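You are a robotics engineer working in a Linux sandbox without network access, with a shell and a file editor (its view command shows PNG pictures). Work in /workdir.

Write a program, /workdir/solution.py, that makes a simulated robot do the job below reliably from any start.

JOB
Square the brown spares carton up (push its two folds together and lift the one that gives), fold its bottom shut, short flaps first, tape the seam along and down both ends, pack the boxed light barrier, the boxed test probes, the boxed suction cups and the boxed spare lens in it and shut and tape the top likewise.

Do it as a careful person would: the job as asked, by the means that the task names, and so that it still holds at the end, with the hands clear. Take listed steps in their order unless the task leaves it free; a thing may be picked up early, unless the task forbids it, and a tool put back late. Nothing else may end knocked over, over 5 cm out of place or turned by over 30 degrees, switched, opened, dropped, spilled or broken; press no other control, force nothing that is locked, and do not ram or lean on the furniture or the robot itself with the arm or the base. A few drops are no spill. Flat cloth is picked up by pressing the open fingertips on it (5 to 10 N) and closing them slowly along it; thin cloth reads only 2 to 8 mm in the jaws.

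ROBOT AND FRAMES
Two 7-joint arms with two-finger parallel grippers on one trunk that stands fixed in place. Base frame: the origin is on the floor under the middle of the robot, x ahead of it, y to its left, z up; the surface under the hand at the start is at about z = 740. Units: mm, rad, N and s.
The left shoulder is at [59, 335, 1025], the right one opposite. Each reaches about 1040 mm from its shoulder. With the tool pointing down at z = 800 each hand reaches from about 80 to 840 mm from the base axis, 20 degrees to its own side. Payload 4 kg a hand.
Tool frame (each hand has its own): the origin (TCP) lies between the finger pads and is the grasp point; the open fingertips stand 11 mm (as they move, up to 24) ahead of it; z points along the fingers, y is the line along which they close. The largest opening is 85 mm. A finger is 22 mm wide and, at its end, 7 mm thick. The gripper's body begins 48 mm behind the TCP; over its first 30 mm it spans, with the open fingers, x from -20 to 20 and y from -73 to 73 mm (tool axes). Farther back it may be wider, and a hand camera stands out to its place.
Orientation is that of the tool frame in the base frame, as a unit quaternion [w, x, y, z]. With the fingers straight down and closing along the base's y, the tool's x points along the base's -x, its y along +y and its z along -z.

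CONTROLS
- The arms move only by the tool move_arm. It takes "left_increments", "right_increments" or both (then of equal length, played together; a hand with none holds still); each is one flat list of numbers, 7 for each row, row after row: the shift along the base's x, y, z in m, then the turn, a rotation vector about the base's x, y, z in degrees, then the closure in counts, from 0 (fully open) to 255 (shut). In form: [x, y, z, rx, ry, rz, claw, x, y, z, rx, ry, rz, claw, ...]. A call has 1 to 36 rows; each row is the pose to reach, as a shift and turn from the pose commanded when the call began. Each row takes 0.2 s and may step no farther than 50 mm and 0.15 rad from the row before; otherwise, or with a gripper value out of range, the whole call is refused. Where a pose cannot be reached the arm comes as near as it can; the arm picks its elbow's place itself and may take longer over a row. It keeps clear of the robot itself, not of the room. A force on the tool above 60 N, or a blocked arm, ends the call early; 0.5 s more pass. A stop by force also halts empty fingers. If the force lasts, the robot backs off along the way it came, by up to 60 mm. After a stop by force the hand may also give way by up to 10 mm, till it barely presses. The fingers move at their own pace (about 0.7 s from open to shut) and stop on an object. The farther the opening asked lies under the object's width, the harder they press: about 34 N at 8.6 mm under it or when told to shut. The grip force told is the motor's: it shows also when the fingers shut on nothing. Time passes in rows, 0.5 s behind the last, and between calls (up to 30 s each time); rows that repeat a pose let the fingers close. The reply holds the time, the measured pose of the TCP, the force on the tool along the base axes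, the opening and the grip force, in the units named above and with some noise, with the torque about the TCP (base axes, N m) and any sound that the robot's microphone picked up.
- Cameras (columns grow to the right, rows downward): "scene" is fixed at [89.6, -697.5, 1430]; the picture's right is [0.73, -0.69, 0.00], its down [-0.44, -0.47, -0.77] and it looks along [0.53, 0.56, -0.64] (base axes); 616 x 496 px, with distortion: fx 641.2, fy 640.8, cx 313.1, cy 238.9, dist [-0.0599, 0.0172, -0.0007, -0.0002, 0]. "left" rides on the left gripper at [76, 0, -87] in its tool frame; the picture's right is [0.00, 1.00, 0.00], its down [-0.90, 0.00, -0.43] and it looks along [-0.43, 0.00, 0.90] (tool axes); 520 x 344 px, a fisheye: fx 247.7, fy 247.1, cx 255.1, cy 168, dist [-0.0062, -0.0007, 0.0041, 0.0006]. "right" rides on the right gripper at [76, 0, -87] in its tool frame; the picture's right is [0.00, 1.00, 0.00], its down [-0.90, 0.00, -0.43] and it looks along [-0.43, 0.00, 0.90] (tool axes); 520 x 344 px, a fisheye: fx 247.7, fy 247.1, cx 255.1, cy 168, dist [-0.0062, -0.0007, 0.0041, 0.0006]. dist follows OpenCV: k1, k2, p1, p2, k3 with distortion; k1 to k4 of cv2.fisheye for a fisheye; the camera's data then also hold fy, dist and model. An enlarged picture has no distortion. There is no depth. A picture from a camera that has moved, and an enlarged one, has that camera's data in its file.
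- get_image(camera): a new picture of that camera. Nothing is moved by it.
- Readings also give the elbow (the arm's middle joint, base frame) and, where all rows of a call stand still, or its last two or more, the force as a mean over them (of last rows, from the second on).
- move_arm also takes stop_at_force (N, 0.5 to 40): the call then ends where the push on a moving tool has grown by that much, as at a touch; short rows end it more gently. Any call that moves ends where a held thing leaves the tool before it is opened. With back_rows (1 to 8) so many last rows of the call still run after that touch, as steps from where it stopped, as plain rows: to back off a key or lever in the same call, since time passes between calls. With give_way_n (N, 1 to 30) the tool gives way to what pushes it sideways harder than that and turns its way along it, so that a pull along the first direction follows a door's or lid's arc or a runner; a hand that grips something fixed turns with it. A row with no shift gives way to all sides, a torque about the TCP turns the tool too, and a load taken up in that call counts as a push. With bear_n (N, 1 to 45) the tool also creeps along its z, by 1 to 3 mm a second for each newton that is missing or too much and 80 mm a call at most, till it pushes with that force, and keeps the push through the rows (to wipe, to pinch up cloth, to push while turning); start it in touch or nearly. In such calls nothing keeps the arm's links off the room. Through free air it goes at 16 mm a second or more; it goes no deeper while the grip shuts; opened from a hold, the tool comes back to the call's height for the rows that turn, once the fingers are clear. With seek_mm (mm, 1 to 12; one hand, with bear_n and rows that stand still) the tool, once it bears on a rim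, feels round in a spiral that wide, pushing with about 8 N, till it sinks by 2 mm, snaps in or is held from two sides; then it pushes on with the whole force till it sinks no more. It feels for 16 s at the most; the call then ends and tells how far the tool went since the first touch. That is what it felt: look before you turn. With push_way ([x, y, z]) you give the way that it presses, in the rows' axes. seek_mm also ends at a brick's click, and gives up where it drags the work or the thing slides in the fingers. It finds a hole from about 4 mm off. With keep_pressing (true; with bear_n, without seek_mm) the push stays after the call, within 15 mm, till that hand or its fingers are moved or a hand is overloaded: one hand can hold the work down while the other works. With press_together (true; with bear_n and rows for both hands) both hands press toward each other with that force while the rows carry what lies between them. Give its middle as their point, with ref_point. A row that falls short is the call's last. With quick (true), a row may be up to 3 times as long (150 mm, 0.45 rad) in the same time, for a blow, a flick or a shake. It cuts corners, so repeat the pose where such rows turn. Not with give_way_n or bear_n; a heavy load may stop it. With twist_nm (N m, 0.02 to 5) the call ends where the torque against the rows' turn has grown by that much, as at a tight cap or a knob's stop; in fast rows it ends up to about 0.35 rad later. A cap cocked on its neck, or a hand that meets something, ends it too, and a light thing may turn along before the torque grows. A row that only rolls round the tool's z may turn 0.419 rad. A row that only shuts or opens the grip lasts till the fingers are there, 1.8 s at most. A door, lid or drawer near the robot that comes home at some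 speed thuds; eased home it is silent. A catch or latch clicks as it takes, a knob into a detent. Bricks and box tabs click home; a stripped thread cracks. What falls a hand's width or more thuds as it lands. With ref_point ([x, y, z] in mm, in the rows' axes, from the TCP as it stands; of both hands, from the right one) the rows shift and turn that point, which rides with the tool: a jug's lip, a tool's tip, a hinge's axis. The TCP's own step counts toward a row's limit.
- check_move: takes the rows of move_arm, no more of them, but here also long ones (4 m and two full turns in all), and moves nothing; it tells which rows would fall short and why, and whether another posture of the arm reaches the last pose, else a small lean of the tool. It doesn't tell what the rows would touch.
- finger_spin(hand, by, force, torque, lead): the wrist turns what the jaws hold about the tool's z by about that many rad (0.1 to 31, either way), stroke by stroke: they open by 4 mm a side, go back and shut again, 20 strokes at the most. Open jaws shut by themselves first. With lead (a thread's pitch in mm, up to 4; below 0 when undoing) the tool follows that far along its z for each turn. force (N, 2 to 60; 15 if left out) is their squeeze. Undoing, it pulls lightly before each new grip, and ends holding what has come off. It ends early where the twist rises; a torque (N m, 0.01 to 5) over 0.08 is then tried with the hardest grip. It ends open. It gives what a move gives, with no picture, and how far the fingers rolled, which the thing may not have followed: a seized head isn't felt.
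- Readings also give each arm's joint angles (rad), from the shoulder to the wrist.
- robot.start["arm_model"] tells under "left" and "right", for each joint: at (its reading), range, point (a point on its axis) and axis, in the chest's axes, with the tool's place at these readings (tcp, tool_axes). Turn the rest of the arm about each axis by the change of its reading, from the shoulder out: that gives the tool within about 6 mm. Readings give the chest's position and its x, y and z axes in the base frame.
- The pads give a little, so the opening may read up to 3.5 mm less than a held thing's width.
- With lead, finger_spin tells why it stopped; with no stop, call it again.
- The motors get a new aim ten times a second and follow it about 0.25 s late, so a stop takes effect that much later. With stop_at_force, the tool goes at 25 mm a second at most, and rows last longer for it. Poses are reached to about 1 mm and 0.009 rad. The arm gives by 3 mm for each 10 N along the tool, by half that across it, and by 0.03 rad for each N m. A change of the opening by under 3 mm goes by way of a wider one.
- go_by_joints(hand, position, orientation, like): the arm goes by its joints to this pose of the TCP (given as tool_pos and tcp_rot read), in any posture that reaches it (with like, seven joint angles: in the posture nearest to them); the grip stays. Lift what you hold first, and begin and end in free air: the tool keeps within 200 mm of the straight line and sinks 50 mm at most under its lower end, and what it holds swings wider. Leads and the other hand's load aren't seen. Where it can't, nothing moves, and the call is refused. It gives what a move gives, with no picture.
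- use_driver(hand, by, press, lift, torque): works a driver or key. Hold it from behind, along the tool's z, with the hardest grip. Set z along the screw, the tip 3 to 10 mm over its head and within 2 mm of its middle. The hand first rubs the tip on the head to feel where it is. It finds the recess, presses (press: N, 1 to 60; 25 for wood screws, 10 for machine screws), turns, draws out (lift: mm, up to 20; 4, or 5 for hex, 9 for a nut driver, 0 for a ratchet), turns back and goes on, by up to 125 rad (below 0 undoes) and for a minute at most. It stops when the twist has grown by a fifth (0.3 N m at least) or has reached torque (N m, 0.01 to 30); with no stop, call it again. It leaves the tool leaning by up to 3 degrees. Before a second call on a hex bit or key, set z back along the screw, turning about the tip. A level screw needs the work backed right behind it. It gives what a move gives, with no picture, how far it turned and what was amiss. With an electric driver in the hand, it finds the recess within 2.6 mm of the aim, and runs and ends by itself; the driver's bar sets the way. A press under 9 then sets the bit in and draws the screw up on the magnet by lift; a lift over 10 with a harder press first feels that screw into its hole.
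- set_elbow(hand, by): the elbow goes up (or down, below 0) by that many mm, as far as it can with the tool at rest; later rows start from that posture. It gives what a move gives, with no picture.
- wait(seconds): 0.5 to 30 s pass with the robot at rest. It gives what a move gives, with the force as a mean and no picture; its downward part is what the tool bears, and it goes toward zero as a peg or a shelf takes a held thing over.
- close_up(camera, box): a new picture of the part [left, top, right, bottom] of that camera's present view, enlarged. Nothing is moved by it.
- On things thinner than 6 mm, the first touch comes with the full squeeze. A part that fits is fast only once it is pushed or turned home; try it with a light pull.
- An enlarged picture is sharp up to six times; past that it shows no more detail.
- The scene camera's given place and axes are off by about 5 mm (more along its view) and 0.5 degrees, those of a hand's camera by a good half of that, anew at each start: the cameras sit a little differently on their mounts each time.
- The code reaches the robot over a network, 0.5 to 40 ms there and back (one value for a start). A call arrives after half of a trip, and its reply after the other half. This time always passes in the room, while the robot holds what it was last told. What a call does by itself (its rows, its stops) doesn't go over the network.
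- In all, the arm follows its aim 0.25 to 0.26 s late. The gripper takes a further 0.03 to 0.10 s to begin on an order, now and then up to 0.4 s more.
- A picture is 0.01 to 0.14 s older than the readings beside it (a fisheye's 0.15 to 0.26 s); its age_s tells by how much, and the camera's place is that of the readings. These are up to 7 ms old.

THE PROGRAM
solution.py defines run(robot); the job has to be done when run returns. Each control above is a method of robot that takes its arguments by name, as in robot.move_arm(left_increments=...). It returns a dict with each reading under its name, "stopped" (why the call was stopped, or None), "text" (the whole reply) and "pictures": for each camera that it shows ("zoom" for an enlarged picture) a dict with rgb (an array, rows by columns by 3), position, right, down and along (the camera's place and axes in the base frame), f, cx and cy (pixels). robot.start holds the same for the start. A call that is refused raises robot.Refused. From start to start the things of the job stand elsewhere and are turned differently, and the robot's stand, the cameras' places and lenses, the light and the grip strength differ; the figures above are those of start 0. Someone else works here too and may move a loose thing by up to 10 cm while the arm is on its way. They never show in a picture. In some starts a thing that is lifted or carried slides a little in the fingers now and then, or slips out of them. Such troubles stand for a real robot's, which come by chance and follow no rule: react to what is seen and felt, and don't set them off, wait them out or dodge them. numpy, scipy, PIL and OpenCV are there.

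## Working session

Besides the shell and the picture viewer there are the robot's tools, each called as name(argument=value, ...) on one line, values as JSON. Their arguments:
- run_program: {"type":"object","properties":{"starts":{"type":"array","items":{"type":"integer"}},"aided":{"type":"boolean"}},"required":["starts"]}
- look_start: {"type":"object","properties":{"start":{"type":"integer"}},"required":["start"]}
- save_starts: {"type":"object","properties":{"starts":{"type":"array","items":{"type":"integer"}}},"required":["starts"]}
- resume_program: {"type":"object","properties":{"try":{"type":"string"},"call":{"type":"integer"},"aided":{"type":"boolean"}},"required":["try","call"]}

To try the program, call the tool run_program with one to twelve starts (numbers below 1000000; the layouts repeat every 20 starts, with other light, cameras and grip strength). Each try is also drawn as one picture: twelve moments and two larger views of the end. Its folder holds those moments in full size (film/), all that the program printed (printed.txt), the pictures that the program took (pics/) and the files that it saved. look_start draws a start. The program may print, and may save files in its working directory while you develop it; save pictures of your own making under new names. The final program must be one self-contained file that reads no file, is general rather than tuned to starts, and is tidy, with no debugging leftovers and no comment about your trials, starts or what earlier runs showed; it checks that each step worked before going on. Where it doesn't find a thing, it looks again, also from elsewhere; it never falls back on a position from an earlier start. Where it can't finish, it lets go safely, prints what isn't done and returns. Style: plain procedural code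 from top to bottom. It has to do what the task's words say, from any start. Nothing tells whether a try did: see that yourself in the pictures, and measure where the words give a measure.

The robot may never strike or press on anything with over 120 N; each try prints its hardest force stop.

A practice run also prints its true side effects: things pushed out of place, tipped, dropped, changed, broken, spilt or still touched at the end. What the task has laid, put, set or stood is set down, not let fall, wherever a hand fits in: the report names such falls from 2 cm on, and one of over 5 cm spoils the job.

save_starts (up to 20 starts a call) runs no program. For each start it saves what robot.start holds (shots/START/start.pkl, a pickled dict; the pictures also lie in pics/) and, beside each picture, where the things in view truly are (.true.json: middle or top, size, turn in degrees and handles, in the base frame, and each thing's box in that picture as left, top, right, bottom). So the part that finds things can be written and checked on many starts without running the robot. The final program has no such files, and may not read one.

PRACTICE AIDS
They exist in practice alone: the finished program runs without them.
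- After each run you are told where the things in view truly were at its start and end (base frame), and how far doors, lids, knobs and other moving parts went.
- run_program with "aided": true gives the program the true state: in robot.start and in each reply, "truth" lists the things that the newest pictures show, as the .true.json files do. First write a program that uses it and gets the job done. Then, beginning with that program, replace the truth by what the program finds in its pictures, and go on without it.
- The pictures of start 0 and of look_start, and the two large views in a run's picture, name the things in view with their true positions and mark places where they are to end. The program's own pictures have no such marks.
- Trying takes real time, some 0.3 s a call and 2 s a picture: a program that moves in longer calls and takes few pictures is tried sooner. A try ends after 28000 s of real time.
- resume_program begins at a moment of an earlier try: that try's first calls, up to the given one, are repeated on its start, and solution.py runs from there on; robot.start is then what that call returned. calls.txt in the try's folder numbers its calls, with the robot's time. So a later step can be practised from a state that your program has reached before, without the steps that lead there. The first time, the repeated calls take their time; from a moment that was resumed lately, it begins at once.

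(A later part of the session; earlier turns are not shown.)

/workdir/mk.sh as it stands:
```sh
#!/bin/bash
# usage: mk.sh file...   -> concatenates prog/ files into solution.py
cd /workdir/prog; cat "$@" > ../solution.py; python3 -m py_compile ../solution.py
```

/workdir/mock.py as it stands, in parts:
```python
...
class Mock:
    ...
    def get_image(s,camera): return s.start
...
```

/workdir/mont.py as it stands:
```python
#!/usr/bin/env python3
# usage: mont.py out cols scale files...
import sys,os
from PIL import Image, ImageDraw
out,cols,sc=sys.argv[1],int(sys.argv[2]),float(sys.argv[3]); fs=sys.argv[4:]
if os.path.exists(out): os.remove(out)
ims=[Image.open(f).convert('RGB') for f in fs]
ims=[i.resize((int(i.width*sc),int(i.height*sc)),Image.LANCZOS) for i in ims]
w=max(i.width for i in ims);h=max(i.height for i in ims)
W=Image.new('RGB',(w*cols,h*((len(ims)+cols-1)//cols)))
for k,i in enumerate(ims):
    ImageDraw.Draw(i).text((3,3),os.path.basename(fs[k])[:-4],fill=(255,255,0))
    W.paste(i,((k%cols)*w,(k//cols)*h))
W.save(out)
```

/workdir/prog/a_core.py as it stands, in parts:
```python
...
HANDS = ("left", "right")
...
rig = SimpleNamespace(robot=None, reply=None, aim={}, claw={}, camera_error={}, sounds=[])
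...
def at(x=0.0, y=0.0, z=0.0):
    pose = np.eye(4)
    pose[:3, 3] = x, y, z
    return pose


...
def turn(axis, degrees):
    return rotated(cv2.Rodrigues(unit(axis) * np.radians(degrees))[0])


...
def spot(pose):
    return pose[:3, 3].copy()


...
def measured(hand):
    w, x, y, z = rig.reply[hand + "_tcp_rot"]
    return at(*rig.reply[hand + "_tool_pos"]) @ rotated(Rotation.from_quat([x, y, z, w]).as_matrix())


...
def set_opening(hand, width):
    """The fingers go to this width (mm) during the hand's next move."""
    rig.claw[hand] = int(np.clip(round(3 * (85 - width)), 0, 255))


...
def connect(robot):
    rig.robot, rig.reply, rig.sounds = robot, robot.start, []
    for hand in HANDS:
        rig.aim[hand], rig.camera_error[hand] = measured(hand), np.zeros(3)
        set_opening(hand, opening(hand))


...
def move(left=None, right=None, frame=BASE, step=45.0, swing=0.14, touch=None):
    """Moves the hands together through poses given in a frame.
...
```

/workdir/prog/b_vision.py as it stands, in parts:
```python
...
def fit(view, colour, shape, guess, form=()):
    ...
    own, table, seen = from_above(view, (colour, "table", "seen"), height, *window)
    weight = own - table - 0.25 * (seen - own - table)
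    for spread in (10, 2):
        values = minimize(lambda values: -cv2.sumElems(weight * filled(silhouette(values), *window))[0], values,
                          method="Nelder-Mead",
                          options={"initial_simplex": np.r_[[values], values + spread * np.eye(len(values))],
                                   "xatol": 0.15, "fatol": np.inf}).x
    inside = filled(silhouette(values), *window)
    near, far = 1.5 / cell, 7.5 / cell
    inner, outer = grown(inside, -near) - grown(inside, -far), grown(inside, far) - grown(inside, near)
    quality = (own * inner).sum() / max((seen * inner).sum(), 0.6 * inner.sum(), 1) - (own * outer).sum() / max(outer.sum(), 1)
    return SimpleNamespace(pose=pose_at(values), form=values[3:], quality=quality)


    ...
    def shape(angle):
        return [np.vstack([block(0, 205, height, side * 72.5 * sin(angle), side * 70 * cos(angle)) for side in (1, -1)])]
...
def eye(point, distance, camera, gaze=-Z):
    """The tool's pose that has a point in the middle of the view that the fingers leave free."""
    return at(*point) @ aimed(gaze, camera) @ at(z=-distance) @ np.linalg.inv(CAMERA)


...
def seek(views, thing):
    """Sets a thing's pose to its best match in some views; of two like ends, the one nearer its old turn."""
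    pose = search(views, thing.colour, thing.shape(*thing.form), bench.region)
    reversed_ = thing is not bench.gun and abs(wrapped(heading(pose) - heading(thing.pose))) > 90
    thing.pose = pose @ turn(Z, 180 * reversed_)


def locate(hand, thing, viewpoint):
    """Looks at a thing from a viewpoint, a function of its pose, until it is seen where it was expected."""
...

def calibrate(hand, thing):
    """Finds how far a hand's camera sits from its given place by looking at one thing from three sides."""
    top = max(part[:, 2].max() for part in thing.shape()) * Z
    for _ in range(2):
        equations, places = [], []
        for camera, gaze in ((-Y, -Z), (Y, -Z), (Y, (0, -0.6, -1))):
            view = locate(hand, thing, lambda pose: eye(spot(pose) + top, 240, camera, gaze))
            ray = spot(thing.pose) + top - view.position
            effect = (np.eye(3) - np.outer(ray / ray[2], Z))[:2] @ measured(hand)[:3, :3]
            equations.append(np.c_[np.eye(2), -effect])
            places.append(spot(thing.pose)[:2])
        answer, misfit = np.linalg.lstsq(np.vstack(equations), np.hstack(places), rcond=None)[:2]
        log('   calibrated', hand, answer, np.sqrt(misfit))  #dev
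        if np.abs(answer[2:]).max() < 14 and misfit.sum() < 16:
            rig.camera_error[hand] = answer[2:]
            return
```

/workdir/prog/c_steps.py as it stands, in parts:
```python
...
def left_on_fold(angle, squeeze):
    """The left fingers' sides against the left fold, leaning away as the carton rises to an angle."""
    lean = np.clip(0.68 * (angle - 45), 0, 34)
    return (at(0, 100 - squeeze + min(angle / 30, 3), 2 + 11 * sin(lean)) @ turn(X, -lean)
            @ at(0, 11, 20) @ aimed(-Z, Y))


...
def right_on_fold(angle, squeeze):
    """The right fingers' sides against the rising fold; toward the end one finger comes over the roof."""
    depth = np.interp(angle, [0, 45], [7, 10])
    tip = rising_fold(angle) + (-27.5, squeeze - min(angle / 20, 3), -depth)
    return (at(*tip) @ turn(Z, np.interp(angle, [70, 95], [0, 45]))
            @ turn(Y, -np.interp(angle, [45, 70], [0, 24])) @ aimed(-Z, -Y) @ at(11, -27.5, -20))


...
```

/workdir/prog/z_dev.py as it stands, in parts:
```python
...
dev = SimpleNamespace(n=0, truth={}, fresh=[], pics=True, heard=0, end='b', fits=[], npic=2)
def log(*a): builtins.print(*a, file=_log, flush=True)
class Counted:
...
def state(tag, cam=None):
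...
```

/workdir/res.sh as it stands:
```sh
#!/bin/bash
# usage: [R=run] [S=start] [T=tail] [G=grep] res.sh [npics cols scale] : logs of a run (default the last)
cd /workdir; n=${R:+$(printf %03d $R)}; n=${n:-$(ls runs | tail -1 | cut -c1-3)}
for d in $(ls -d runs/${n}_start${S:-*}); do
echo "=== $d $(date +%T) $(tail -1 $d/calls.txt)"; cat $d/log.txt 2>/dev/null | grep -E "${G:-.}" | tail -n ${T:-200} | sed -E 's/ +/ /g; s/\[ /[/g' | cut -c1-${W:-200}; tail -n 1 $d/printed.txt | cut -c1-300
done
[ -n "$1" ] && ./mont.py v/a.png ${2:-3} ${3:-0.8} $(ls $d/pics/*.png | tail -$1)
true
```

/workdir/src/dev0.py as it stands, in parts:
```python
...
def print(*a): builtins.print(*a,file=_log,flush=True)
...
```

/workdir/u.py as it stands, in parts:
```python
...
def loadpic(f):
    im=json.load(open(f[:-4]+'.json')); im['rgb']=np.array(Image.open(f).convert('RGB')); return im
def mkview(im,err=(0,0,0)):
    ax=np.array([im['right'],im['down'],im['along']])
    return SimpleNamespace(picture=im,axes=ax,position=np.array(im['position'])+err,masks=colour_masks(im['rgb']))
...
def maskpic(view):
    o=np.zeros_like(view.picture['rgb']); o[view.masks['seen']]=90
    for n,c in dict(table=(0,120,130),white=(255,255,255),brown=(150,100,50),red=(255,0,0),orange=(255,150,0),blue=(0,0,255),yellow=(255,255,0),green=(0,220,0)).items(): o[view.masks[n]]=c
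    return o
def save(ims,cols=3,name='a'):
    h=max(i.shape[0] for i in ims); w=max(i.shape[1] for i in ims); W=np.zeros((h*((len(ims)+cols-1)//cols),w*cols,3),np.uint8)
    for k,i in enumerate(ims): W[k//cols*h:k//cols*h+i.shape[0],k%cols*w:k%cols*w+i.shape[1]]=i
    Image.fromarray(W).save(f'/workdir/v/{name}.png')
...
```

```bash
cd /workdir; S=24 ./res.sh; S=21 T=70 ./res.sh
```

```text
=== runs/041_start24 06:14:33 90 110.7 s get_image
STEP find the things
 fit t11 tape gun [440. -568.] 0.0 q9.00 err [1. -2.] -10.0
 fit t11 carton [464. -240.] 10.0 q9.00 err [-2.3 -0.3] -1.0 th 2
 fit t11 t barrier [316. 8.] -60.0 q9.00 err [1. -2.] -7.0
 fit t11 st probes [456. 156.] -80.0 q9.00 err [-1. -2.] -3.0
 fit t11 tion cups [504. 40.] -10.0 q9.00 err [-3. 2.] 1.0
 fit t11 pare lens [632. 80.] 40.0 q9.00 err [-5. -3.] 3.0
 fit t17 tape gun [442. -568.] 9.7 q0.95 err [2.9 -1.9] -0.3
 fit t25 tape gun [436. -565.] 9.7 q0.87 err [-3.3 0.6] -0.3
 fit t30 tape gun [436. -564.] 10.0 q0.96 err [-2.9 1.9] -0.0
 calibrated right [438.9 -566.5 -4.3 2.9 13.4] [0.7]
 fit t35 st probes [458. 157.] -77.0 q0.92 err [0.6 -0.9] -0.0
 fit t43 st probes [459. 162.] -77.1 q0.90 err [1.8 3.8] -0.1
 fit t47 st probes [459. 163.] -76.8 q0.97 err [1.6 4.9] 0.2
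 calibrated left [458.1 159.6 -0.5 -0.6 -10.1] [0.5]
 q untwist left [1.2 0.5 1.7 1.5 -0.5 1.7 -1.1] [-0.8 0.4 -0.7 1.9 0.7 1. 1.3]
 q untwisted t55 [0.1 0.1 -0. 1.4 0. 1.6 -0.1] [-0.8 0.4 -0.7 1.9 0.7 1. 1.3]
 fit t61 carton [464. -238.] 11.8 q0.33 err [-2.2 1.9] 0.8 th 2
 fit t61 carton [466. -240.] 10.6 q0.29 err [0.1 -0.2] -0.4 th 2
 stop: right hand out of reach, approached as far as the arm can: row 8 (row 8: joint 7 at its end (1 is at the shoulder); short by 2.0 mm and 0.384 rad) F [1.1 -0.2 0.2] [0.1 0.2 -0.1]
 stop: right hand out of reach, approached as far as the arm can: row 1 (row 1: joint 7 at its end (1 is at the shoulder); short by 2.0 mm and 0.122 rad) F [-0.2 1. 0.3] [-0.4 -0.8 0.1]
 stop: right hand out of reach, approached as far as the arm can: row 1 (row 1: joint 7 at its end (1 is at the shoulder); short by 3.0 mm and 0.105 rad) F [-0.8 0. -0.1] [0. 0.8 -0.2]
 fit t78 carton [465. -238.] 10.6 q0.29 err [-1.5 1.2] -0.4 th 2
 fit t78 carton [465. -240.] 11.5 q0.29 err [-1.4 -0.4] 0.5 th 2
 fit t93 carton [465. -238.] 11.0 q0.29 err [-1.2 1.6] -0.0 th 2
 fit t93 carton [465. -239.] 10.6 q0.29 err [-1.1 1. ] -0.4 th 2
 stop: right hand out of reach, approached as far as the arm can: row 8 (row 8: joint 7 at its end (1 is at the shoulder); short by 1.0 mm and 0.384 rad) F [-0.8 0. -0.2] [-0.6 0.1 -0.6]
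 stop: right hand out of reach, approached as far as the arm can: row 1 (row 1: joint 7 at its end (1 is at the shoulder); short by 2.0 mm and 0.122 rad) F [0.1 -0.2 0.4] [0.7 0.1 -0.4]
 stop: right hand out of reach, approached as far as the arm can: row 1 (row 1: joint 7 at its end (1 is at the shoulder); short by 3.0 mm and 0.105 rad) F [-0.5 -0.7 -0.6] [0.6 0.4 -0.5]
 fit t110 carton [465. -239.] 11.7 q0.30 err [-1.3 0.6] 0.7 th 2
 fit t110 carton [466. -238.] 10.8 q0.29 err [-0.6 1.6] -0.2 th 2
FAILED t110 #90 [453, -171, 742] -79.0 0 F [0.2 -0.4 -0.3] [0.1 -0.2 -0.5] w 85 85 
 q the carton is not found [0.1 0.1 -0. 1.4 0. 1.6 -0.1] [0.7 -0. 0.4 1.9 0.1 1.1 -0.3]
Stopped: the carton is not found. Not done: find the things, square the carton up, fold the bottom shut, tape the bottom, turn the carton over, pack the boxes, fold the top shut, tape the top.
=== runs/041_start21 06:14:33 153 223.1 s get_image
STEP find the things
 fit t12 tape gun [492. -568.] 0.0 q9.00 err [3. -2.] -10.0
 fit t12 carton [428. -280.] 20.0 q9.00 err [2.7 -6.8] 4.0 th 2
 fit t12 t barrier [520. 168.] 10.0 q9.00 err [-3. -6.] -7.0
 fit t12 st probes [376. -12.] -50.0 q9.00 err [1. -11.] -6.0
 fit t12 tion cups [492. 64.] 0.0 q9.00 err [0. -2.] 0.0
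 fit t12 pare lens [484. -44.] -70.0 q9.00 err [-4. -6.] -7.0
 fit t18 tape gun [490. -566.] 9.7 q0.94 err [1.1 -0.5] -0.3
 fit t26 tape gun [490. -568.] 9.8 q0.75 err [1.1 -2.1] -0.2
 fit t33 tape gun [490. -567.] 10.4 q0.89 err [1.3 -1.5] 0.4
 calibrated right [490.3 -567. -6. 0. 32. ] [0.2]
 fit t40 tape gun [490. -566.] 9.8 q0.87 err [1.2 -0.4] -0.2
 fit t49 tape gun [490. -568.] 9.7 q0.66 err [1.1 -2.3] -0.3
 fit t55 tape gun [490. -567.] 10.4 q0.89 err [1.4 -1.4] 0.4
 calibrated right [490. -567.5 -22. -0.3 106.5] [0.2]
 fit t61 t barrier [523. 170.] 17.2 q0.94 err [0.1 -3.5] 0.2
 fit t71 t barrier [520. 177.] 17.2 q0.93 err [-2.7 3.2] 0.2
 fit t76 t barrier [520. 178.] 17.1 q1.00 err [-2.7 4.1] 0.1
 calibrated left [521.9 174.1 -1.6 1.5 -9.5] [0.1]
 fit t85 carton [424. -275.] 16.7 q0.64 err [-1. -2.1] 0.7 th 2
 print 0.0 0.345
 plan 712.0 [470. -260.] [470. -260.] [450. -190.]
STEP square the carton up
 fit t95 st probes [372. 1.] -44.9 q0.86 err [-3.3 1.9] -0.9
 stop: stopped in row 6 (left hand): the force on the tool changed by as much as was asked; the commanded pose now lies on the row's line, as far along as the tool got F [0.7 0.3 1.8] [0. 0.6 -0.1]
 fit t102 st probes [362. -56.] 132.5 q0.93 err [-3. -2.3] 0.5
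 fit t107 st probes [362. -52.] 132.8 q0.84 err [-2.7 1.6] 0.8
gripped t111 #87 F [-0.2 0.3 -0.1] [-0.2 0.3 -0.1] w 42 86 
 room 60.0 [364. 40.]
 stop: stopped in row 6 (left hand): the force on the tool changed by as much as was asked; the commanded pose now lies on the row's line, as far along as the tool got F [0.7 -0.1 -0.1] [0. 0.3 0.6]
put down t119 #92 F [-0.1 0.2 -0.1] [-0.3 0.9 0. ] w 51 86 
 fit t125 tion cups [488. 65.] 0.6 q0.68 err [-4.3 -1.2] 0.6
gripped t130 #101 F [0. 0.4 2.8] [1.3 -0.5 -0.6] w 39 86 
 room 62.362793 [560. 84.]
 stop: stopped in row 6 (left hand): the force on the tool changed by as much as was asked; the commanded pose now lies on the row's line, as far along as the tool got F [-0.7 0.2 0.7] [-0.6 -0.4 0.6]
put down t138 #106 F [0.2 0.7 -0.4] [0. -0.5 -0.3] w 49 86 
 fit t146 pare lens [485. -34.] -63.3 q0.93 err [-3. 4.1] -0.3
gripped t151 #115 F [1.4 -0.5 1.2] [-0.3 -0.5 -0.3] w 48 86 
 room 55.1504 [424. 124.]
 stop: stopped in row 6 (left hand): the force on the tool changed by as much as was asked; the commanded pose now lies on the row's line, as far along as the tool got F [-0.2 0.8 1.1] [0.5 0.4 0.2]
put down t160 #120 F [-0.2 -0.8 -0.7] [-0.5 0. 0.8] w 57 86 
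 fit t169 carton [424. -275.] 16.4 q0.61 err [-0.9 -1.5] 0.4 th 2
 print 0.0 0.36
 press left 3.5999999999999996 [-0.4 1.6 6.7]
 press left 2.3 [-0.8 2.4 7.3]
 press right 3.9000000000000004 [-2.6 -1.8 10.8]
pressed t183 #133 F [-0.2 1.4 7.4] [-2.6 -1.8 10.8] w 51 51 
slid t186 #134 F [-3.1 -0.9 7.2] [-1.8 -1.3 5.8] w 47 51 
 fit t201 carton [467. -261.] 1.6 q0.52 err [-0.4 -1.5] -0.4 th 2
 print 0.0 0.357
 stop: stopped in row 4 (right hand): the force on the tool passed its limit at 63 N (the readings are from after the stop); the commanded pose is now the measured one F [0.3 1.4 1.4] [0.1 -0.5 0.1]
FAILED t223 #153 [471, -156, 795] -87.0 33 F [0.3 1.4 1.4] [0.1 -0.5 0.1] w 55 56 
 q stopped in row 4 (right hand): the force on the tool passed its limit at 63 N (the readings are from after the stop); the commanded pose is now the measured one [0.6 0.8 -0. 1.7 -0.5 0.5 -1.8] [-0.
Stopped: stopped in row 4 (right hand): the force on the tool passed its limit at 63 N (the readings are from after the stop); the commanded pose is now the measured one. Not done: square the carton up, fold the bottom shut, tape the bottom, turn the carton over, pack the boxes, fold the top shut, t
```

```bash
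cd /workdir; S=26 T=70 ./res.sh; S=34 T=100 ./res.sh
```

```text
=== runs/041_start26 06:14:33 168 232.7 s get_image
STEP find the things
 fit t11 tape gun [432. -540.] 80.0 q9.00 err [43. -24.] -20.0
 fit t11 carton [448. -188.] -90.0 q9.00 err [-3. 0.] 0.0 th 2
 fit t11 t barrier [236. 56.] -90.0 q9.00 err [6. 0.] 2.0
 fit t11 st probes [436. 68.] -70.0 q9.00 err [0. -3.] 1.0
 fit t11 tion cups [356. 76.] -80.0 q9.00 err [-1. 1.] -1.0
 fit t11 pare lens [556. 164.] -10.0 q9.00 err [-5. 1.] 0.0
 fit t17 tape gun [427. -539.] 75.4 q0.24 err [38.4 -22.6] -24.6
 fit t17 tape gun [391. -517.] 9.5 q0.69 err [2.5 -1.1] -0.5
 fit t21 tape gun [390. -517.] 10.3 q0.94 err [0.5 -0.8] 0.3
 fit t29 tape gun [393. -517.] 9.8 q0.84 err [3.9 -1.1] -0.2
 fit t34 tape gun [391. -516.] 10.5 q0.93 err [2.2 0.3] 0.5
 calibrated right [391.6 -516.6 -20.9 -0.4 102.8] [0.7]
 fit t41 tape gun [390. -517.] 10.2 q0.93 err [0.7 -1.3] 0.2
 fit t50 tape gun [393. -517.] 9.8 q0.82 err [4.3 -1.1] -0.2
 fit t55 tape gun [392. -516.] 10.2 q0.93 err [2.7 -0. ] 0.2
 calibrated right [391.5 -516.8 -13.4 -1.2 63.7] [0.9]
 fit t60 st probes [435. 69.] -71.0 q0.89 err [-0.9 -2. ] -0.0
 fit t68 st probes [436. 70.] -71.2 q0.88 err [-0.2 -0.8] -0.2
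 fit t72 st probes [435. 71.] -70.3 q0.93 err [-0.8 -0.1] 0.7
 calibrated left [434.6 67.7 -33.2 0.3 157. ] [0.1]
 fit t80 st probes [436. 69.] -71.1 q0.88 err [-0.5 -1.5] -0.1
 fit t87 st probes [436. 70.] -71.1 q0.89 err [-0.3 -0.8] -0.1
 fit t92 st probes [435. 71.] -70.6 q0.93 err [-0.9 0.3] 0.4
 calibrated left [435.6 70.1 2.4 0.1 -14.9] [0.8]
 q untwist left [1.2 0.5 1.7 1.5 -0.5 1.7 -1.1] [-1.1 0.7 -1.4 2. 1. 1.4 0.8]
 q untwisted t100 [0. 0.1 -0.1 1.4 0. 1.6 -0.1] [-1.1 0.7 -1.4 2. 1. 1.4 0.8]
 fit t107 carton [455. -187.] -89.5 q0.88 err [4.1 0.9] 0.5 th 2
 print 0.405 0.0
 plan 644.0 [419. -222.] [470. -245.] [450. -190.]
STEP square the carton up
 fit t116 st probes [435. 69.] -70.5 q0.87 err [-0.6 -1.9] 0.5
gripped t121 #102 F [-0.3 0.1 0. ] [0.8 -0.1 -0.4] w 42 85 
 room 57.575195 [432. 140.]
 stop: stopped in row 6 (left hand): the force on the tool changed by as much as was asked; the commanded pose now lies on the row's line, as far along as the tool got F [-0.6 0.8 1. ] [-0.5 -0.1 0.2]
put down t129 #107 F [0.1 1.3 0.9] [-0.3 0.6 -0.3] w 51 85 
 fit t139 carton [455. -187.] 90.8 q0.86 err [4. 0.8] 0.8 th 2
 print 0.0 0.409
 press left -2.6999999999999993 [-2.3 2.1 9.2]
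pressed t150 #118 F [-2.3 2.1 9.2] [-2.9 0.2 10.1] w 50 51 
slid t153 #119 F [2.5 1.8 6.7] [2.1 0.8 6.8] w 50 51 
pressed t157 #122 F [0. 2.3 9.2] [-1.9 0.2 9.7] w 49 48 
slid t160 #123 F [-4.2 1. 9.9] [4.2 0.2 8.1] w 51 50 
pressed t164 #126 F [1.2 1.8 8.3] [-0.6 -0.8 7.3] w 51 51 
slid t166 #127 F [-1.6 2. 8.9] [4.2 0. 8.5] w 51 51 
pressed t170 #130 F [-0.7 2.6 9.1] [-0.9 -0.1 9.7] w 50 50 
slid t173 #131 F [-1.1 1.3 8.3] [3.1 -0.9 6. ] w 50 50 
pressed t176 #134 F [-0.7 1.2 7.3] [-2.3 -0.4 11.2] w 51 50 
slid t178 #135 F [-1.7 2.3 7.9] [-3.9 -0.5 10.7] w 47 51 
 fit t192 carton [477. -246.] 9.2 q0.79 err [1.8 -2. ] 0.2 th 2
 print 0.0 0.407
 press left 4.5 [-2.1 2.9 9. ]
pressed t205 #150 F [-2.1 2.9 9. ] [-0.6 -1. 8.7] w 51 51 
slid t207 #151 F [-1.1 1.6 8.8] [2.5 -1.2 6.9] w 51 51 
 fit t221 carton [473. -245.] 1.5 q0.79 err [2.3 -1.7] 0.5 th 2
 print 0.0 0.414
 stop: stopped in row 4 (right hand): the force on the tool passed its limit at 60 N (the readings are from after the stop); the commanded pose is now the measured one F [-1.4 1.4 -5. ] [-1.3 -1.2 1.1
FAILED t233 #168 [470, -173, 742] -89.0 0 F [-1.4 1.4 -5. ] [-1.3 -1.2 1.1] w 55 59 
 q stopped in row 4 (right hand): the force on the tool passed its limit at 60 N (the readings are from after the stop); the commanded pose is now the measured one [0.9 0.8 0.3 1.4 -0.2 0.9 -2.2] [-0.
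Stopped: stopped in row 4 (right hand): the force on the tool passed its limit at 60 N (the readings are from after the stop); the commanded pose is now the measured one. Not done: square the carton up, fold the bottom shut, tape the bottom, turn the carton over, pack the boxes, fold the top shut, t
=== runs/041_start34 06:14:33 219 373.4 s get_image
STEP find the things
 fit t20 tape gun [432. -436.] 80.0 q9.00 err [43. -20.] -20.0
 fit t20 carton [376. -84.] -10.0 q9.00 err [-4.1 0.9] 4.0 th 2
 fit t20 t barrier [280. 184.] 70.0 q9.00 err [3. -8.] 9.0
 fit t20 st probes [400. 260.] 30.0 q9.00 err [3. -2.] 1.0
 fit t20 tion cups [472. 160.] 30.0 q9.00 err [-3. -2.] -1.0
 fit t20 pare lens [512. 256.] 70.0 q9.00 err [-1. -1.] 11.0
 fit t27 tape gun [428. -449.] 75.6 q0.07 err [39.3 -33.2] -24.4
 fit t27 tape gun [388. -418.] 9.2 q0.75 err [-1. -1.5] -0.8
 fit t33 tape gun [386. -417.] 9.9 q0.95 err [-2.7 -1.1] -0.1
 fit t41 tape gun [392. -418.] 9.9 q0.86 err [2.9 -1.5] -0.1
 fit t46 tape gun [392. -416.] 10.3 q0.93 err [3.2 -0.3] 0.3
 calibrated right [389.2 -417. 0.5 -2.9 -3.2] [0.8]
 fit t51 tion cups [476. 166.] 31.3 q0.86 err [0.6 4.1] 0.3
 fit t59 tion cups [474. 160.] 30.8 q0.85 err [-1.3 -1.8] -0.2
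 fit t64 tion cups [473. 159.] 30.8 q0.95 err [-1.5 -2.8] -0.2
 calibrated left [474.8 163.3 7.7 1.2 -19.8] [0.1]
 fit t71 tion cups [476. 167.] 31.1 q0.85 err [0.7 4.6] 0.1
 fit t79 tion cups [474. 160.] 31.1 q0.85 err [-0.9 -1.7] 0.1
 fit t85 tion cups [474. 160.] 31.2 q0.94 err [-1.5 -2.3] 0.2
 calibrated left [474.7 163.3 6.2 1. -13.2] [0.3]
 q untwist left [1.2 0.5 1.7 1.5 -0.5 1.7 -1.1] [-0.8 0.7 -1.5 2. 1. 1.5 0.6]
 q untwisted t93 [0. 0.1 -0. 1.4 0. 1.6 -0.1] [-0.8 0.7 -1.5 2. 1. 1.5 0.6]
 fit t99 carton [378. -85.] -14.1 q0.87 err [-2.2 -0.3] -0.1 th 2
 print 0.0 0.406
 plan 644.0 [419. -122.3] [470. -145.3] [450. -147.3]
STEP square the carton up
 fit t110 tion cups [478. 166.] 30.9 q0.79 err [3.3 3.7] -0.1
gripped t116 #86 F [0.4 0.4 0.8] [0.1 0.1 -0.6] w 39 85 
 room 64.0 [564. 164.]
 stop: stopped in row 6 (left hand): the force on the tool changed by as much as was asked; the commanded pose now lies on the row's line, as far along as the tool got F [0. 0.5 1.5] [0.6 0.4 -0.2]
put down t124 #91 F [-0.7 0.7 -0.2] [0.3 -0.1 0.2] w 49 85 
 fit t137 carton [378. -86.] -14.3 q0.84 err [-1.8 -0.7] -0.3 th 2
 print 0.0 0.406
 press left -4.9 [-0.3 1.8 12.6]
 press left -3.5999999999999996 [-0.5 1.4 8.2]
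pressed t150 #103 F [-0.5 1.4 8.2] [-1. 0.2 8.8] w 50 51 
slid t152 #104 F [-0.7 1. 3.8] [-3.2 1. 10.1] w 50 49 
 fit t166 carton [463. -140.] 1.5 q0.84 err [0.2 -1.1] 0.5 th 2
 print 0.0 0.402
95 t186 #123 [456, -71, 751] -92.0 5 lw=96 F [-1.4 5.7 11.7] [0.3 -1.4 0.4] w 56 56 
 stop: stopped in row 1 (right hand): the force on the tool changed by as much as was asked; the commanded pose now lies on the row's line, as far along as the tool got F [-0.1 2.8 -0.8] [-0.7 -0.7 2.
 touch [-1.8 1.4 -5.4]
alone t191 #126 F [-0.7 -0.7 -1.1] [-4.1 0.6 15.9] w 63 57 
 stop: stopped in row 8 (right hand): the held thing left the tool; the commanded pose is now the measured one F [0. 0.1 0.2] [1.2 1.3 5.5]
 stop: stopped in row 2 (right hand): the held thing left the tool; the commanded pose is now the measured one F [-0.2 0.2 0. ] [-0.8 -0.2 1.5]
 fit t205 carton [468. -70.] -4.2 [77.3] q0.80 err [0.1 1.3] -0.2 th 77
squeezed t218 #141 F [-0.1 19. 1.9] [-1. -18.5 -0.5] w 45 46 
down t224 #142 F [0.6 20. 6. ] [0.4 -19.3 7.7] w 46 46 
squeezed t229 #144 F [-1.2 20.2 2.4] [0.5 -19.2 0.3] w 46 45 
down t232 #145 F [-4. 16.2 5.3] [3.2 -18.3 0.8] w 46 46 
STEP fold the bottom shut
 fit t241 carton [455. -144.] 12.5 [92.1] q0.76 err [0.1 0.6] 0.5 th 88
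shorts t251 #156 [391, -179, 861] -78.0 90 lb=96 lw=90 rb=88 F [1.1 -1.2 2.4] [-1. 1.7 6.1] w 58 86 
 fit t256 carton [462. -161.] 12.5 q0.82 err [0.8 3.3] 0.5 th 90
pinched t261 #162 F [1.4 0.4 -1.6] [-0.2 2. 5.3] w 4 85 
52 t264 #164 [391, -180, 861] -78.0 90 bb=51 lb=97 lw=90 rb=90 F [0.7 0. 1.3] [-1.3 1.1 5.2] w 4 85 
near t270 #165 F [5.3 -0.6 0.1] [-6.9 -2.9 14.5] w 4 86 
shut t280 #169 F [-1.6 2.8 16.6] [0.4 -1.8 12.2] w 56 86 
held t282 #171 [397, -179, 861] -77.0 90 bb=90 bt=3 fb=90 ft=-3 lb=90 lw=89 rb=90 F [-2.5 2.9 17.9] [-1.3 -0.6 -0.7] w 57 85 
 fit t284 carton [467. -162.] 13.7 [91.2] q0.69 err [-1. 1.2] 0.7 th 89
STEP tape the bottom
 fit t292 tape gun [363. -464.] -7.6 q0.94 err [0.4 -1.1] 0.4
 fit t297 tape gun [363. -464.] -7.7 q0.93 err [0.1 -1.2] 0.3
 handy 140 -40 10
dragged t311 #193 F [-1.5 1.5 15.4] [-0.1 0. -0.1] w 56 52 
 fit t319 tape gun [503. -509.] 2.1 q0.93 err [0.4 -0.6] 0.1
gun up t331 #206 F [-2.1 2. 14.7] [-0.3 0. -4.4] w 56 22 
 q [0.4 0.6 -0.1 2.1 -1.8 0.7 -0.6] [-0.2 0. 0.6 2.2 -1. 0.7 -1.5]
wall t339 #208 F [-2.8 3.6 16.8] [2.3 -7.4 -3.9] w 56 22 
up t342 #209 F [-2. 3.9 16.5] [1.3 -6.7 -5.5] w 56 22 
middle t357 #211 F [-1.6 3.1 16.5] [0.2 -1.4 6.2] w 56 22 
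end t365 #213 F [-0.5 0. 0.1] [0.4 -0.8 3.3] w 60 22 
 q [0.2 1. 0. 0.9 -0.9 1.6 -1.1] [-1. -0.6 -1.7 1.7 0.3 0.8 -0.6]
steady t370 #215 F [-1.2 3. 11.4] [0. -0.2 0.5] w 61 22 
 q [0.4 1. -0. 1.1 -1. 1.3 -1.1] [-1.4 -0.3 -2.4 1.8 0.9 1. -1.1]
 stop: right hand out of reach, approached as far as the arm can: row 7 (row 7: the arm would meet the other arm; short by 4.0 mm and 0.017 rad) F [-1.2 1.4 11.4] [1.2 -1.5 3.8]
 stop: right hand out of reach, approached as far as the arm can: row 1 (row 1: the arm would meet the other arm; short by 5.0 mm and 0.0 rad) F [-0.3 1.8 11. ] [1.4 0.1 5.1]
 stop: right hand out of reach, approached as far as the arm can: row 1 (row 1: the arm would meet the other arm; short by 5.0 mm and 0.0 rad) F [-0.1 2.3 10.9] [1.4 -0.4 5.1]
FAILED t373 #219 [390, -177, 861] -77.0 90 bb=90 fb=40 lb=90 lw=89 rb=90 F [-0.1 2.3 10.9] [1.4 -0.4 5.1] w 61 22 
 q right hand out of reach, approached as far as the arm can: row 1 (row 1: the arm would meet the other arm; short by 5.0 mm and 0.0 rad) [0.4 1. -0. 1.1 -1. 1.3 -1.1] [-1.4 -0.4 -2.5 1.7 0.8 1.1 -1.
Stopped: right hand out of reach, approached as far as the arm can: row 1 (row 1: the arm would meet the other arm; short by 5.0 mm and 0.0 rad). Not done: tape the bottom, turn the carton over, pack the boxes, fold the top shut, tape the top.
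```

```bash
cd /workdir; ls runs/041_start21/film runs/041_start21/pics | head -60; grep -E "^ +q|gun|wall|up|middle|end|steady|cut" runs/039_start*/log.txt | sed -E 's/ +/ /g' | cut -c1-220 | head -30; cat u.py
```

```text
runs/041_start21/film:
00_0s.png
01_23s.png
02_40s.png
03_59s.png
04_79s.png
05_95s.png
06_107s.png
07_125s.png
08_150s.png
09_179s.png
10_212s.png
11_223s.png

runs/041_start21/pics:
000_left.json
000_left.png
000_right.json
000_right.png
000_scene.json
000_scene.png
004_left.json
004_left.png
006_right.json
006_right.png
011_left.json
011_left.png
013_right.json
013_right.png
019_right.json
019_right.png
026_right.json
026_right.png
032_right.json
032_right.png
040_right.json
040_right.png
047_right.json
047_right.png
053_right.json
053_right.png
059_left.json
059_left.png
066_left.json
066_left.png
072_left.json
072_left.png
081_right.json
081_right.png
089_left.json
089_left.png
095_left.json
095_left.png
101_left.json
101_left.png
118_left.json
118_left.png
134_left.json
134_left.png
151_right.json
runs/039_start24/log.txt: q [-0.6 0.4 -1. 2.1 -0.4 0.5 -1.8] [-0.3 0.2 0.1 1.8 -0.5 1. 0. ]
runs/039_start24/log.txt: q [ 0.2 1.1 -0.1 1.2 -0.9 1.4 -1.8] [-0.3 1.1 0.2 1.1 -0.6 1.9 -1.3]
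runs/039_start24/log.txt: q [ 0.7 0.5 0. 2.3 -2.4 0.5 -0.3] [-0.3 0.9 0.1 1.4 -0.6 1.6 -0.5]
runs/039_start24/log.txt: q [ 0.8 0.5 0.2 2.2 -2.3 0.7 -0.4] [ 0. 0.3 -0.1 1.4 0. 1.5 0.3]
runs/039_start24/log.txt:gun up t132 #68 [400, -227, 861] -66.0 90 bb=89.4 bt=2.6 bw=91 fb=90 ft=-2 lb=89.7 lt=-0 lw=89 rb=89.7 F [-1.3 0.3 13.7] [ 1.1 0.1 -4.6] w 56 22 
runs/039_start24/log.txt: q [ 0.8 0.5 0.2 2.2 -2.3 0.7 -0.4] [-0.7 0.2 0.5 2. -1. 1.1 -1.2]
runs/039_start24/log.txt:MARK gun call 68
runs/039_start24/log.txt:wall t139 #72 [399, -226, 862] -66.0 90 bb=89.4 bt=2.6 bw=91 fb=90 ft=-2 lb=89.7 lt=-0 lw=89 rb=89.7 F [-2.7 2. 13.2] [ 2.6 -6.5 -3.1] w 56 22 
runs/039_start24/log.txt:middle t156 #77 [400, -227, 861] -66.0 90 bb=90.1 bt=2.6 bw=91 fb=90.3 ft=-2 lb=90 lt=-0 lw=89 rb=90 F [-0.7 -1.5 11.8] [ 0.1 -0.9 6.5] w 56 22 {'rip': 5}
runs/039_start24/log.txt:end t163 #81 [398, -228, 861] -66.0 90 bb=90.1 bt=1 bw=91 fb=90.3 lb=90 lt=-0 lw=89 rb=90 rw=89 F [0.1 0. 0.1] [ 0.1 -1.4 2.8] w 60 22 {'rip': 2}
runs/039_start24/log.txt: q [ 0.3 0.8 0.2 1.3 -1.1 1.4 -1. ] [-0.8 -0.8 -1.2 2. -0.5 0.6 0.3]
runs/039_start24/log.txt: q [ 0.3 0.8 0.2 1.3 -1.1 1.4 -1. ] [-0.8 -0.2 -1.9 2. 1. 0.9 -1.1]
runs/039_start24/log.txt:steady t170 #86 [398, -228, 861] -66.0 90 bb=90.2 bt=0.5 bw=91 fb=90.3 ft=0.1 rb=90 rt=-0 rw=89 F [-1.4 2.6 9.7] [-0.3 -0.3 3.2] w 61 22 
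runs/039_start24/log.txt:MARK steady call 86
runs/039_start24/log.txt:last wall t180 #90 [398, -229, 861] -66.0 90 bb=90.3 bt=0.6 bw=91 fb=90.3 lb=89.9 lw=89 rb=89.9 rt=-0 rw=89 F [ 0.3 -0.6 8.7] [-0.6 3. -4.2] w 60 22 {'rip': 2}
runs/039_start24/log.txt:cut -40 t182 #92 [398, -230, 861] -66.0 90 bb=90.3 bt=0.6 bw=91 fb=90.3 lb=89.9 lw=89 rb=89.9 rt=-0 rw=89 F [-0.3 -0.4 8.5] [-0.1 2.9 -4.1] w 60 22 {'snap': 1}
runs/039_start24/log.txt: q [ 0.1 0.5 0.2 1.3 -1. 1.7 -1.2] [-1.3 0. -2.5 1.8 0.9 1.1 -1. ]
runs/039_start24/log.txt:gun back t200 #102 [399, -229, 861] -66.0 90 bb=90.3 bw=91 fb=90.2 lb=89.9 lt=-0 lw=89 rb=89.9 rt=-0 rw=89 F [-0.7 -0.7 -0.7] [-0.6 0.7 -0.4] w 66 52 
runs/039_start4/log.txt: q [-0.5 0.4 -0.9 2.1 -0.5 0.5 -1.7] [-0.3 0.2 0.1 1.8 -0.5 1. 0. ]
runs/039_start4/log.txt: q [ 0.1 1.1 -0.1 1.3 -0.8 1.4 -1.7] [-0.3 1.1 -0. 1.2 -0.5 1.8 -1.5]
runs/039_start4/log.txt: q [ 0.4 0.5 -0.2 2.4 -2.5 0.5 -0.2] [-0.4 0.9 -0.2 1.4 -0.4 1.4 -0.7]
runs/039_start4/log.txt: stop: left hand out of reach, approached as far as the arm can: row 6 (row 6: joint 4 at its end (1 is at the shoulder); short by 8.0 mm and 0.0 rad) F [-0.4 -0.2 0.8] [ 0.1 -0.9 4.8]
runs/039_start4/log.txt: stop: left hand out of reach, approached as far as the arm can: row 1 (row 1: joint 4, 5 at its end (1 is at the shoulder); short by 5.0 mm and 0.0 rad) F [ 0.4 -0.5 -0.3] [-0.6 -0.4 5.8]
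runs/039_start4/log.txt: stop: left hand out of reach, approached as far as the arm can: row 1 (row 1: joint 4, 5 at its end (1 is at the shoulder); short by 4.0 mm and 0.017 rad) F [-0.9 0.6 -0.5] [-0.5 -0.8 5. ]
runs/039_start44/log.txt: q [-0.3 0.3 -0.7 2.1 -0.6 0.6 -1.5] [-0.5 0.2 -0.2 1.8 -0.4 1. -0. ]
runs/039_start44/log.txt: q [ 0.2 1.1 -0.1 1.2 -0.9 1.4 -1.8] [-0.3 1.1 0.1 1.1 -0.6 1.9 -1.4]
runs/039_start44/log.txt: q [ 0.4 0.6 -0.2 2.2 -2.1 0.4 -0.4] [-0.4 0.8 -0. 1.5 -0.5 1.4 -0.6]
runs/039_start44/log.txt: q [ 0.4 0.6 -0.2 2.1 -2. 0.6 -0.5] [-0.4 0.3 -0.6 1.5 0.1 1.4 0. ]
runs/039_start44/log.txt:gun up t127 #68 [397, -223, 861] -75.0 90 bb=90.3 bt=3.5 bw=90.7 fb=90.3 ft=-3.3 lb=90 lt=-0 lw=89.3 rb=90 F [-1.3 1. 17.5] [ 0.4 0.6 -4.9] w 56 22 
runs/039_start44/log.txt: q [ 0.4 0.6 -0.2 2.1 -2. 0.6 -0.5] [-1. 0.2 0.2 2. -0.9 1. -1.2]
# offline helpers on top of prog/
import os,json,glob,pickle,time
from PIL import Image
for f in ('a_core','b_vision'): exec(open(f'/workdir/prog/{f}.py').read())
np.set_printoptions(precision=1,suppress=True,linewidth=200)
def loadpic(f):
    im=json.load(open(f[:-4]+'.json')); im['rgb']=np.array(Image.open(f).convert('RGB')); return im
def mkview(im,err=(0,0,0)):
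    ax=np.array([im['right'],im['down'],im['along']])
    return SimpleNamespace(picture=im,axes=ax,position=np.array(im['position'])+err,masks=colour_masks(im['rgb']))
def proj(view,P):
    r=(np.asarray(P,float)-view.position)@view.axes.T; rad=np.hypot(r[:,0],r[:,1])+1e-9; a=np.arctan2(rad,r[:,2]); p=view.picture
    s=a*np.polyval([*p['dist'][::-1],1],a*a)/rad
    return np.c_[p['f']*s*r[:,0]+p['cx'],p['fy']*s*r[:,1]+p['cy']]
def draw(img,view,parts,pose,sc=1,col=(255,0,255)):
    for part in parts:
        P=placed(pose,part); h=P[:,2].max(); r=P-view.position; Q=view.position+r*(h-view.position[2])/r[:,2:]
        H=Q[cv2.convexHull(np.float32(Q[:,:2]),returnPoints=False).ravel()]
        D=np.vstack([np.linspace(a,b,12) for a,b in zip(H,np.roll(H,-1,0))])
        cv2.polylines(img,[np.int32(((proj(view,D)+.5)*sc-.5)*16)],True,col,1,cv2.LINE_AA,4)
def big(view,sc): return cv2.resize(view.picture['rgb'],None,fx=sc,fy=sc,interpolation=cv2.INTER_CUBIC)
def maskpic(view):
    o=np.zeros_like(view.picture['rgb']); o[view.masks['seen']]=90
    for n,c in dict(table=(0,120,130),white=(255,255,255),brown=(150,100,50),red=(255,0,0),orange=(255,150,0),blue=(0,0,255),yellow=(255,255,0),green=(0,220,0)).items(): o[view.masks[n]]=c
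    return o
def save(ims,cols=3,name='a'):
    h=max(i.shape[0] for i in ims); w=max(i.shape[1] for i in ims); W=np.zeros((h*((len(ims)+cols-1)//cols),w*cols,3),np.uint8)
    for k,i in enumerate(ims): W[k//cols*h:k//cols*h+i.shape[0],k%cols*w:k%cols*w+i.shape[1]]=i
    Image.fromarray(W).save(f'/workdir/v/{name}.png')
if os.path.exists('/workdir/v/a.png'): os.remove('/workdir/v/a.png')
```

View /workdir/runs/041_start21/film.png

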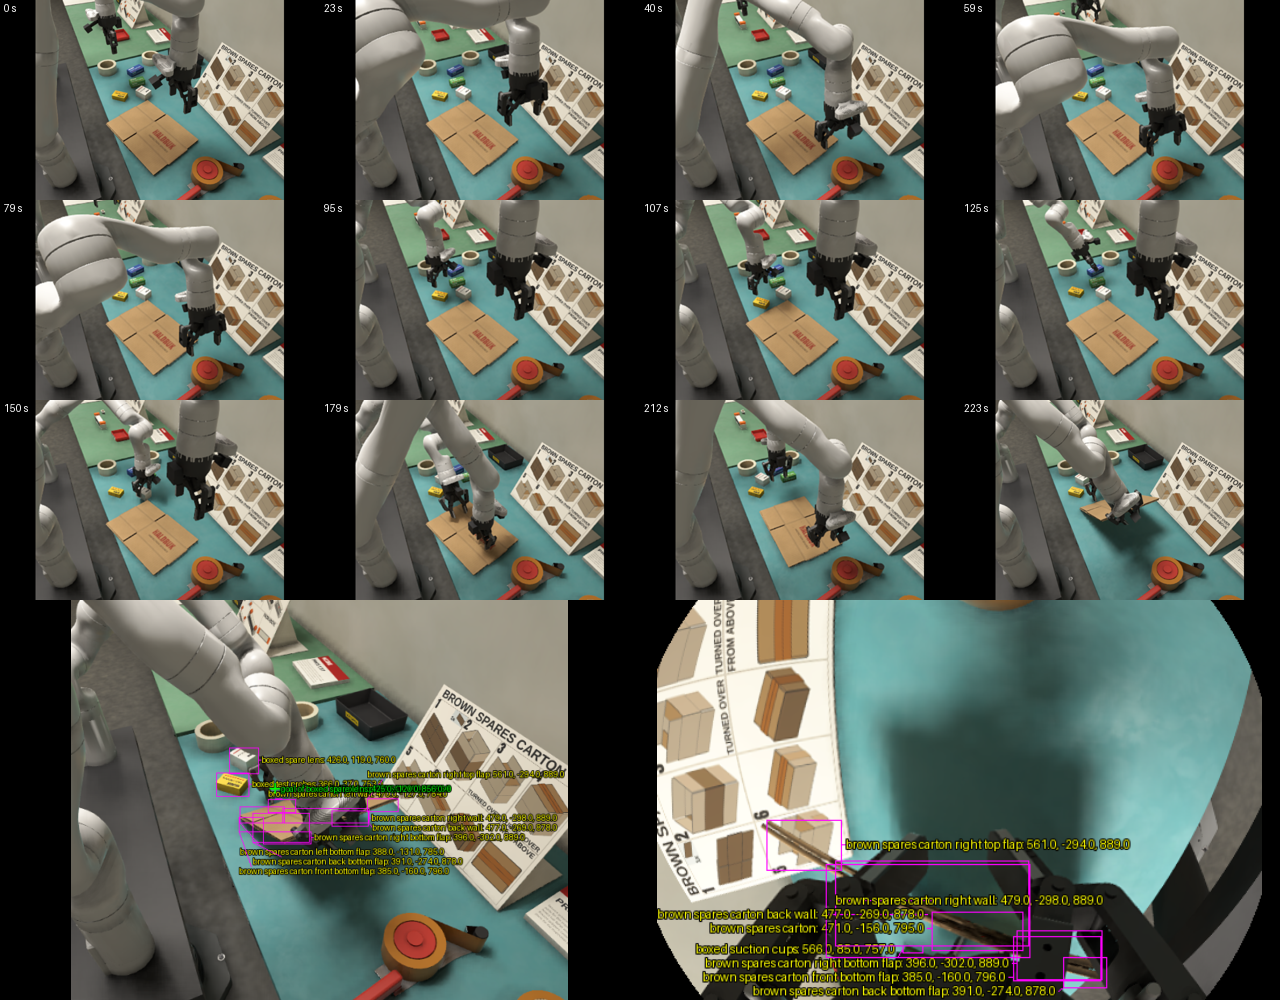

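```bash
cd /workdir; tail -12 runs/041_start21/calls.txt; cat prog/x1.py; cat > /tmp/a.py <<'E'
exec(open('/workdir/u.py').read())
ims=[]
for f in sorted(glob.glob('runs/041_start24/pics/*_right.png'))[6:7]+sorted(glob.glob('runs/041_start21/pics/*_right.png'))[-1:]+sorted(glob.glob('runs/041_start34/pics/*_right.png'))[6:7]:
    v=mkview(loadpic(f)); ims+=[v.picture['rgb'],maskpic(v)]; print(f)
save(ims,2)
E
python3 /tmp/a.py
```

```text
142 201.4 s wait
143 201.4 s get_image
144 203.4 s move_arm
145 205.6 s move_arm
146 208.5 s move_arm
147 210.6 s move_arm
148 211.8 s set_elbow
149 212.6 s set_elbow
150 214.1 s move_arm
151 221.9 s move_arm
152 223.1 s move_arm
153 223.1 s get_image
def overhead(carton, height):
    set_opening("right", 85)
    travel(right=at(-35, 0, height - spot(carton)[2]) @ aimed(-Z, X), frame=carton)
    state('look', 'right')
def run(robot):
    connect(Counted(robot)); dev.box = [200, 40, 520, 298] if abs(robot.start['left_tool_pos'][1] - 81) < 3 else None
    flat = at(453, -171, 740) @ turn(Z, 11) @ at(0, -70, 0)
    assert square_up(flat); joints()
    overhead(flat @ at(0, 50, 0), 1020)
    t = tr('brown spares carton'); th = tr('left wall')['now']
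    K = at(*t['centre'][:2], 743) @ turn(Z, t['yaw'] + 90) @ at(0, -70 * cos(th), 70 * sin(th)); log(spot(K))
    y, yaw = [(-190, 20), (-150, 20), (-220, 15), (-190, 12)][variant(4)]
    mid = at(470, y, 861.5); goal = at(450, y, 861.5) @ turn(Z, yaw)
    mark('lying', K=K, goal=goal)
    reach_for_ends(K); carry(K, mid, (0, 0, 12), 90); joints()
    carry(mid, goal, (0, 0, 10), skew=6); joints(); leave_ends(goal)
    overhead(goal, 1120)
    K = true_carton(1, 861.5); mark('standing', K=K)
    fold_flaps(K); joints()
    K = true_carton(1, 861.5); mark('held', K=K)
    gun = at(439, -566, 769) @ turn(Z, 10)
    take_gun(gun); joints(); mark('gun', K=K, gun=gun)
    tape(K); joints()
    return_gun(gun); mark('taped', K=K, gun=gun)
runs/041_start24/pics/063_right.png
runs/041_start21/pics/171_right.png
runs/041_start34/pics/040_right.png
```

View /workdir/v/a.png

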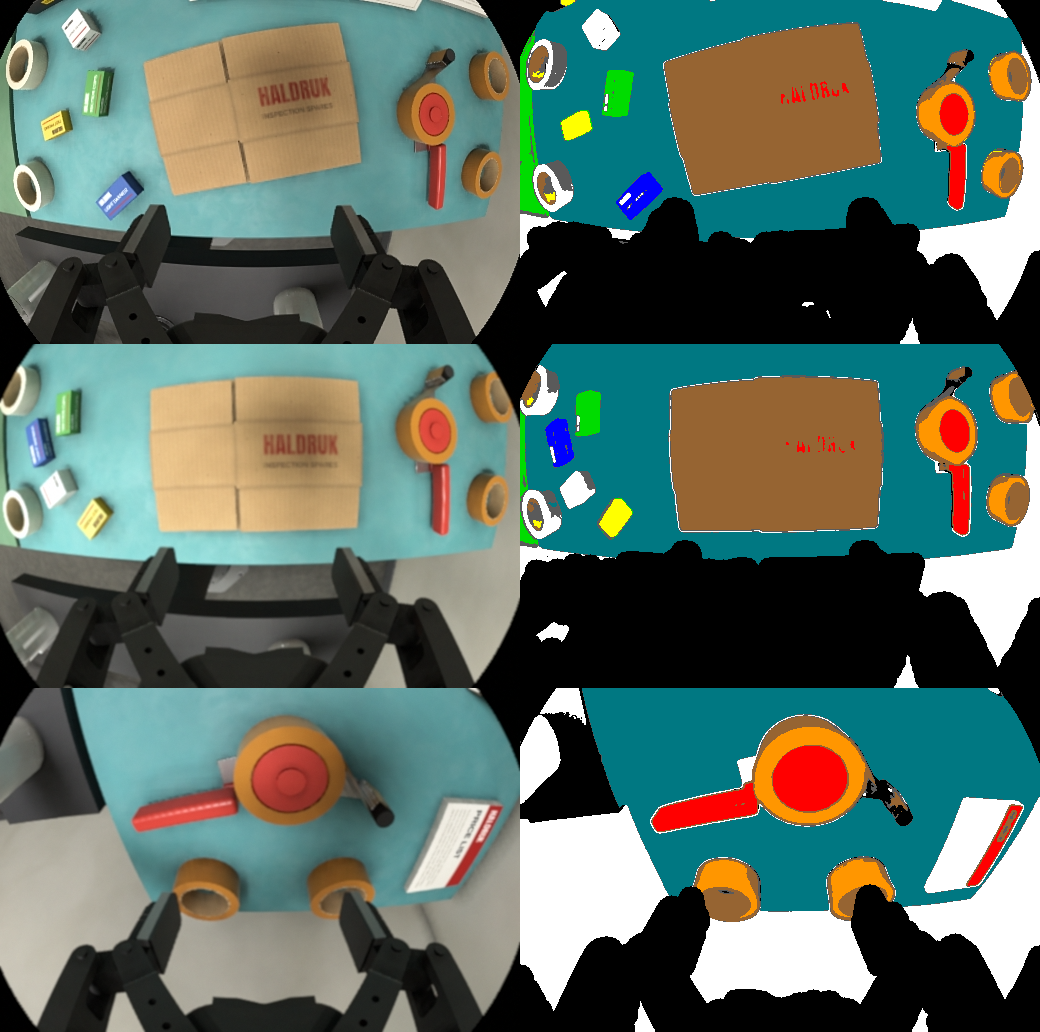

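```bash
cd /workdir; python3 - <<'E'
p='prog/b_vision.py'; s=open(p).read()
s=s.replace("    near, far = 1.5 / cell, 7.5 / cell\n","    near, far = np.array([0.008, 0.033]) * np.linalg.norm(spot(guess) - view.position) / cell\n")
old=s[s.index('def calibrate'):]
new='''def calibrate(hand, thing):
    """Finds how far a hand's camera sits from its given place by looking at one thing from two sides."""
    top = max(part[:, 2].max() for part in thing.shape()) * Z
    for _ in range(3):
        equations, places = [], []
        for camera in (-Y, Y):
            locate(hand, thing, lambda pose: eye(spot(pose) + top, 240, camera))
            equations.append(np.c_[np.eye(2), -measured(hand)[:2, :2]])
            places.append(spot(thing.pose)[:2])
        error = np.linalg.lstsq(np.vstack(equations), np.hstack(places), rcond=None)[0][2:]
        log('   calibrated', hand, error)  #dev
        if np.abs(error).max() < 10:
            rig.camera_error[hand] = np.r_[error, 0]
            return
'''
s=s.replace(old,new)
open(p,'w').write(s)
E
cat > prog/x1.py <<'E'
def variant(n):
    import fcntl
    with open('/workdir/variant.cnt', 'r+') as f:
        fcntl.flock(f, fcntl.LOCK_EX); k = int(f.read() or 0); f.seek(0); f.write(str(k + 1)); f.truncate()
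    return k % n
def run(robot):
    dev.aided = True; connect(Counted(robot)); dev.tags = ('s',)
    floor = at(467, -261, 740) @ turn(Z, 1.6) @ at(0, 70, 0)
    set_opening('left', 55); set_opening('right', 55)
    log(np.linalg.inv(floor) @ measured('left'), np.linalg.inv(floor) @ measured('right'))
    groups = [[(2.4, s) for s in (-8, -2, 4, 10, 10)], [(2.4, s) for s in (15, 19, 23, 23, 23)], [(a, 23) for a in (3.3, 4.2, 5.1, 6, 6)], [(7.5, 20), (9, 17.5), (10.5, 15), (12, 12), (12, 12)], [(15, 10), (18, 8), (22, 6), (25, 4), (25, 4)]]
    for stages in groups:
        move([left_on_fold(*stage) for stage in stages], [right_on_fold(*stage) for stage in stages], floor)
        log(stages[-1], *[spot(np.linalg.inv(floor) @ measured(h)) for h in HANDS]); state('s', 'left'); rig.robot.get_image(camera='right')
E
grep -n "def variant" -A6 /tmp/prog_old/*.py | head -12; ./mk.sh a_core.py b_vision.py c_steps.py z_dev.py x1.py
```

```text
/tmp/prog_old/z_dev.py:56:def variant(n):
/tmp/prog_old/z_dev.py-57-    import fcntl
/tmp/prog_old/z_dev.py-58-    with open('/workdir/variant.cnt', 'r+') as f:
/tmp/prog_old/z_dev.py-59-        fcntl.flock(f, fcntl.LOCK_EX); k = int(f.read() or 0); f.seek(0); f.write(str(k + 1)); f.truncate()
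/tmp/prog_old/z_dev.py-60-    log('VARIANT', k % n); return k % n
```

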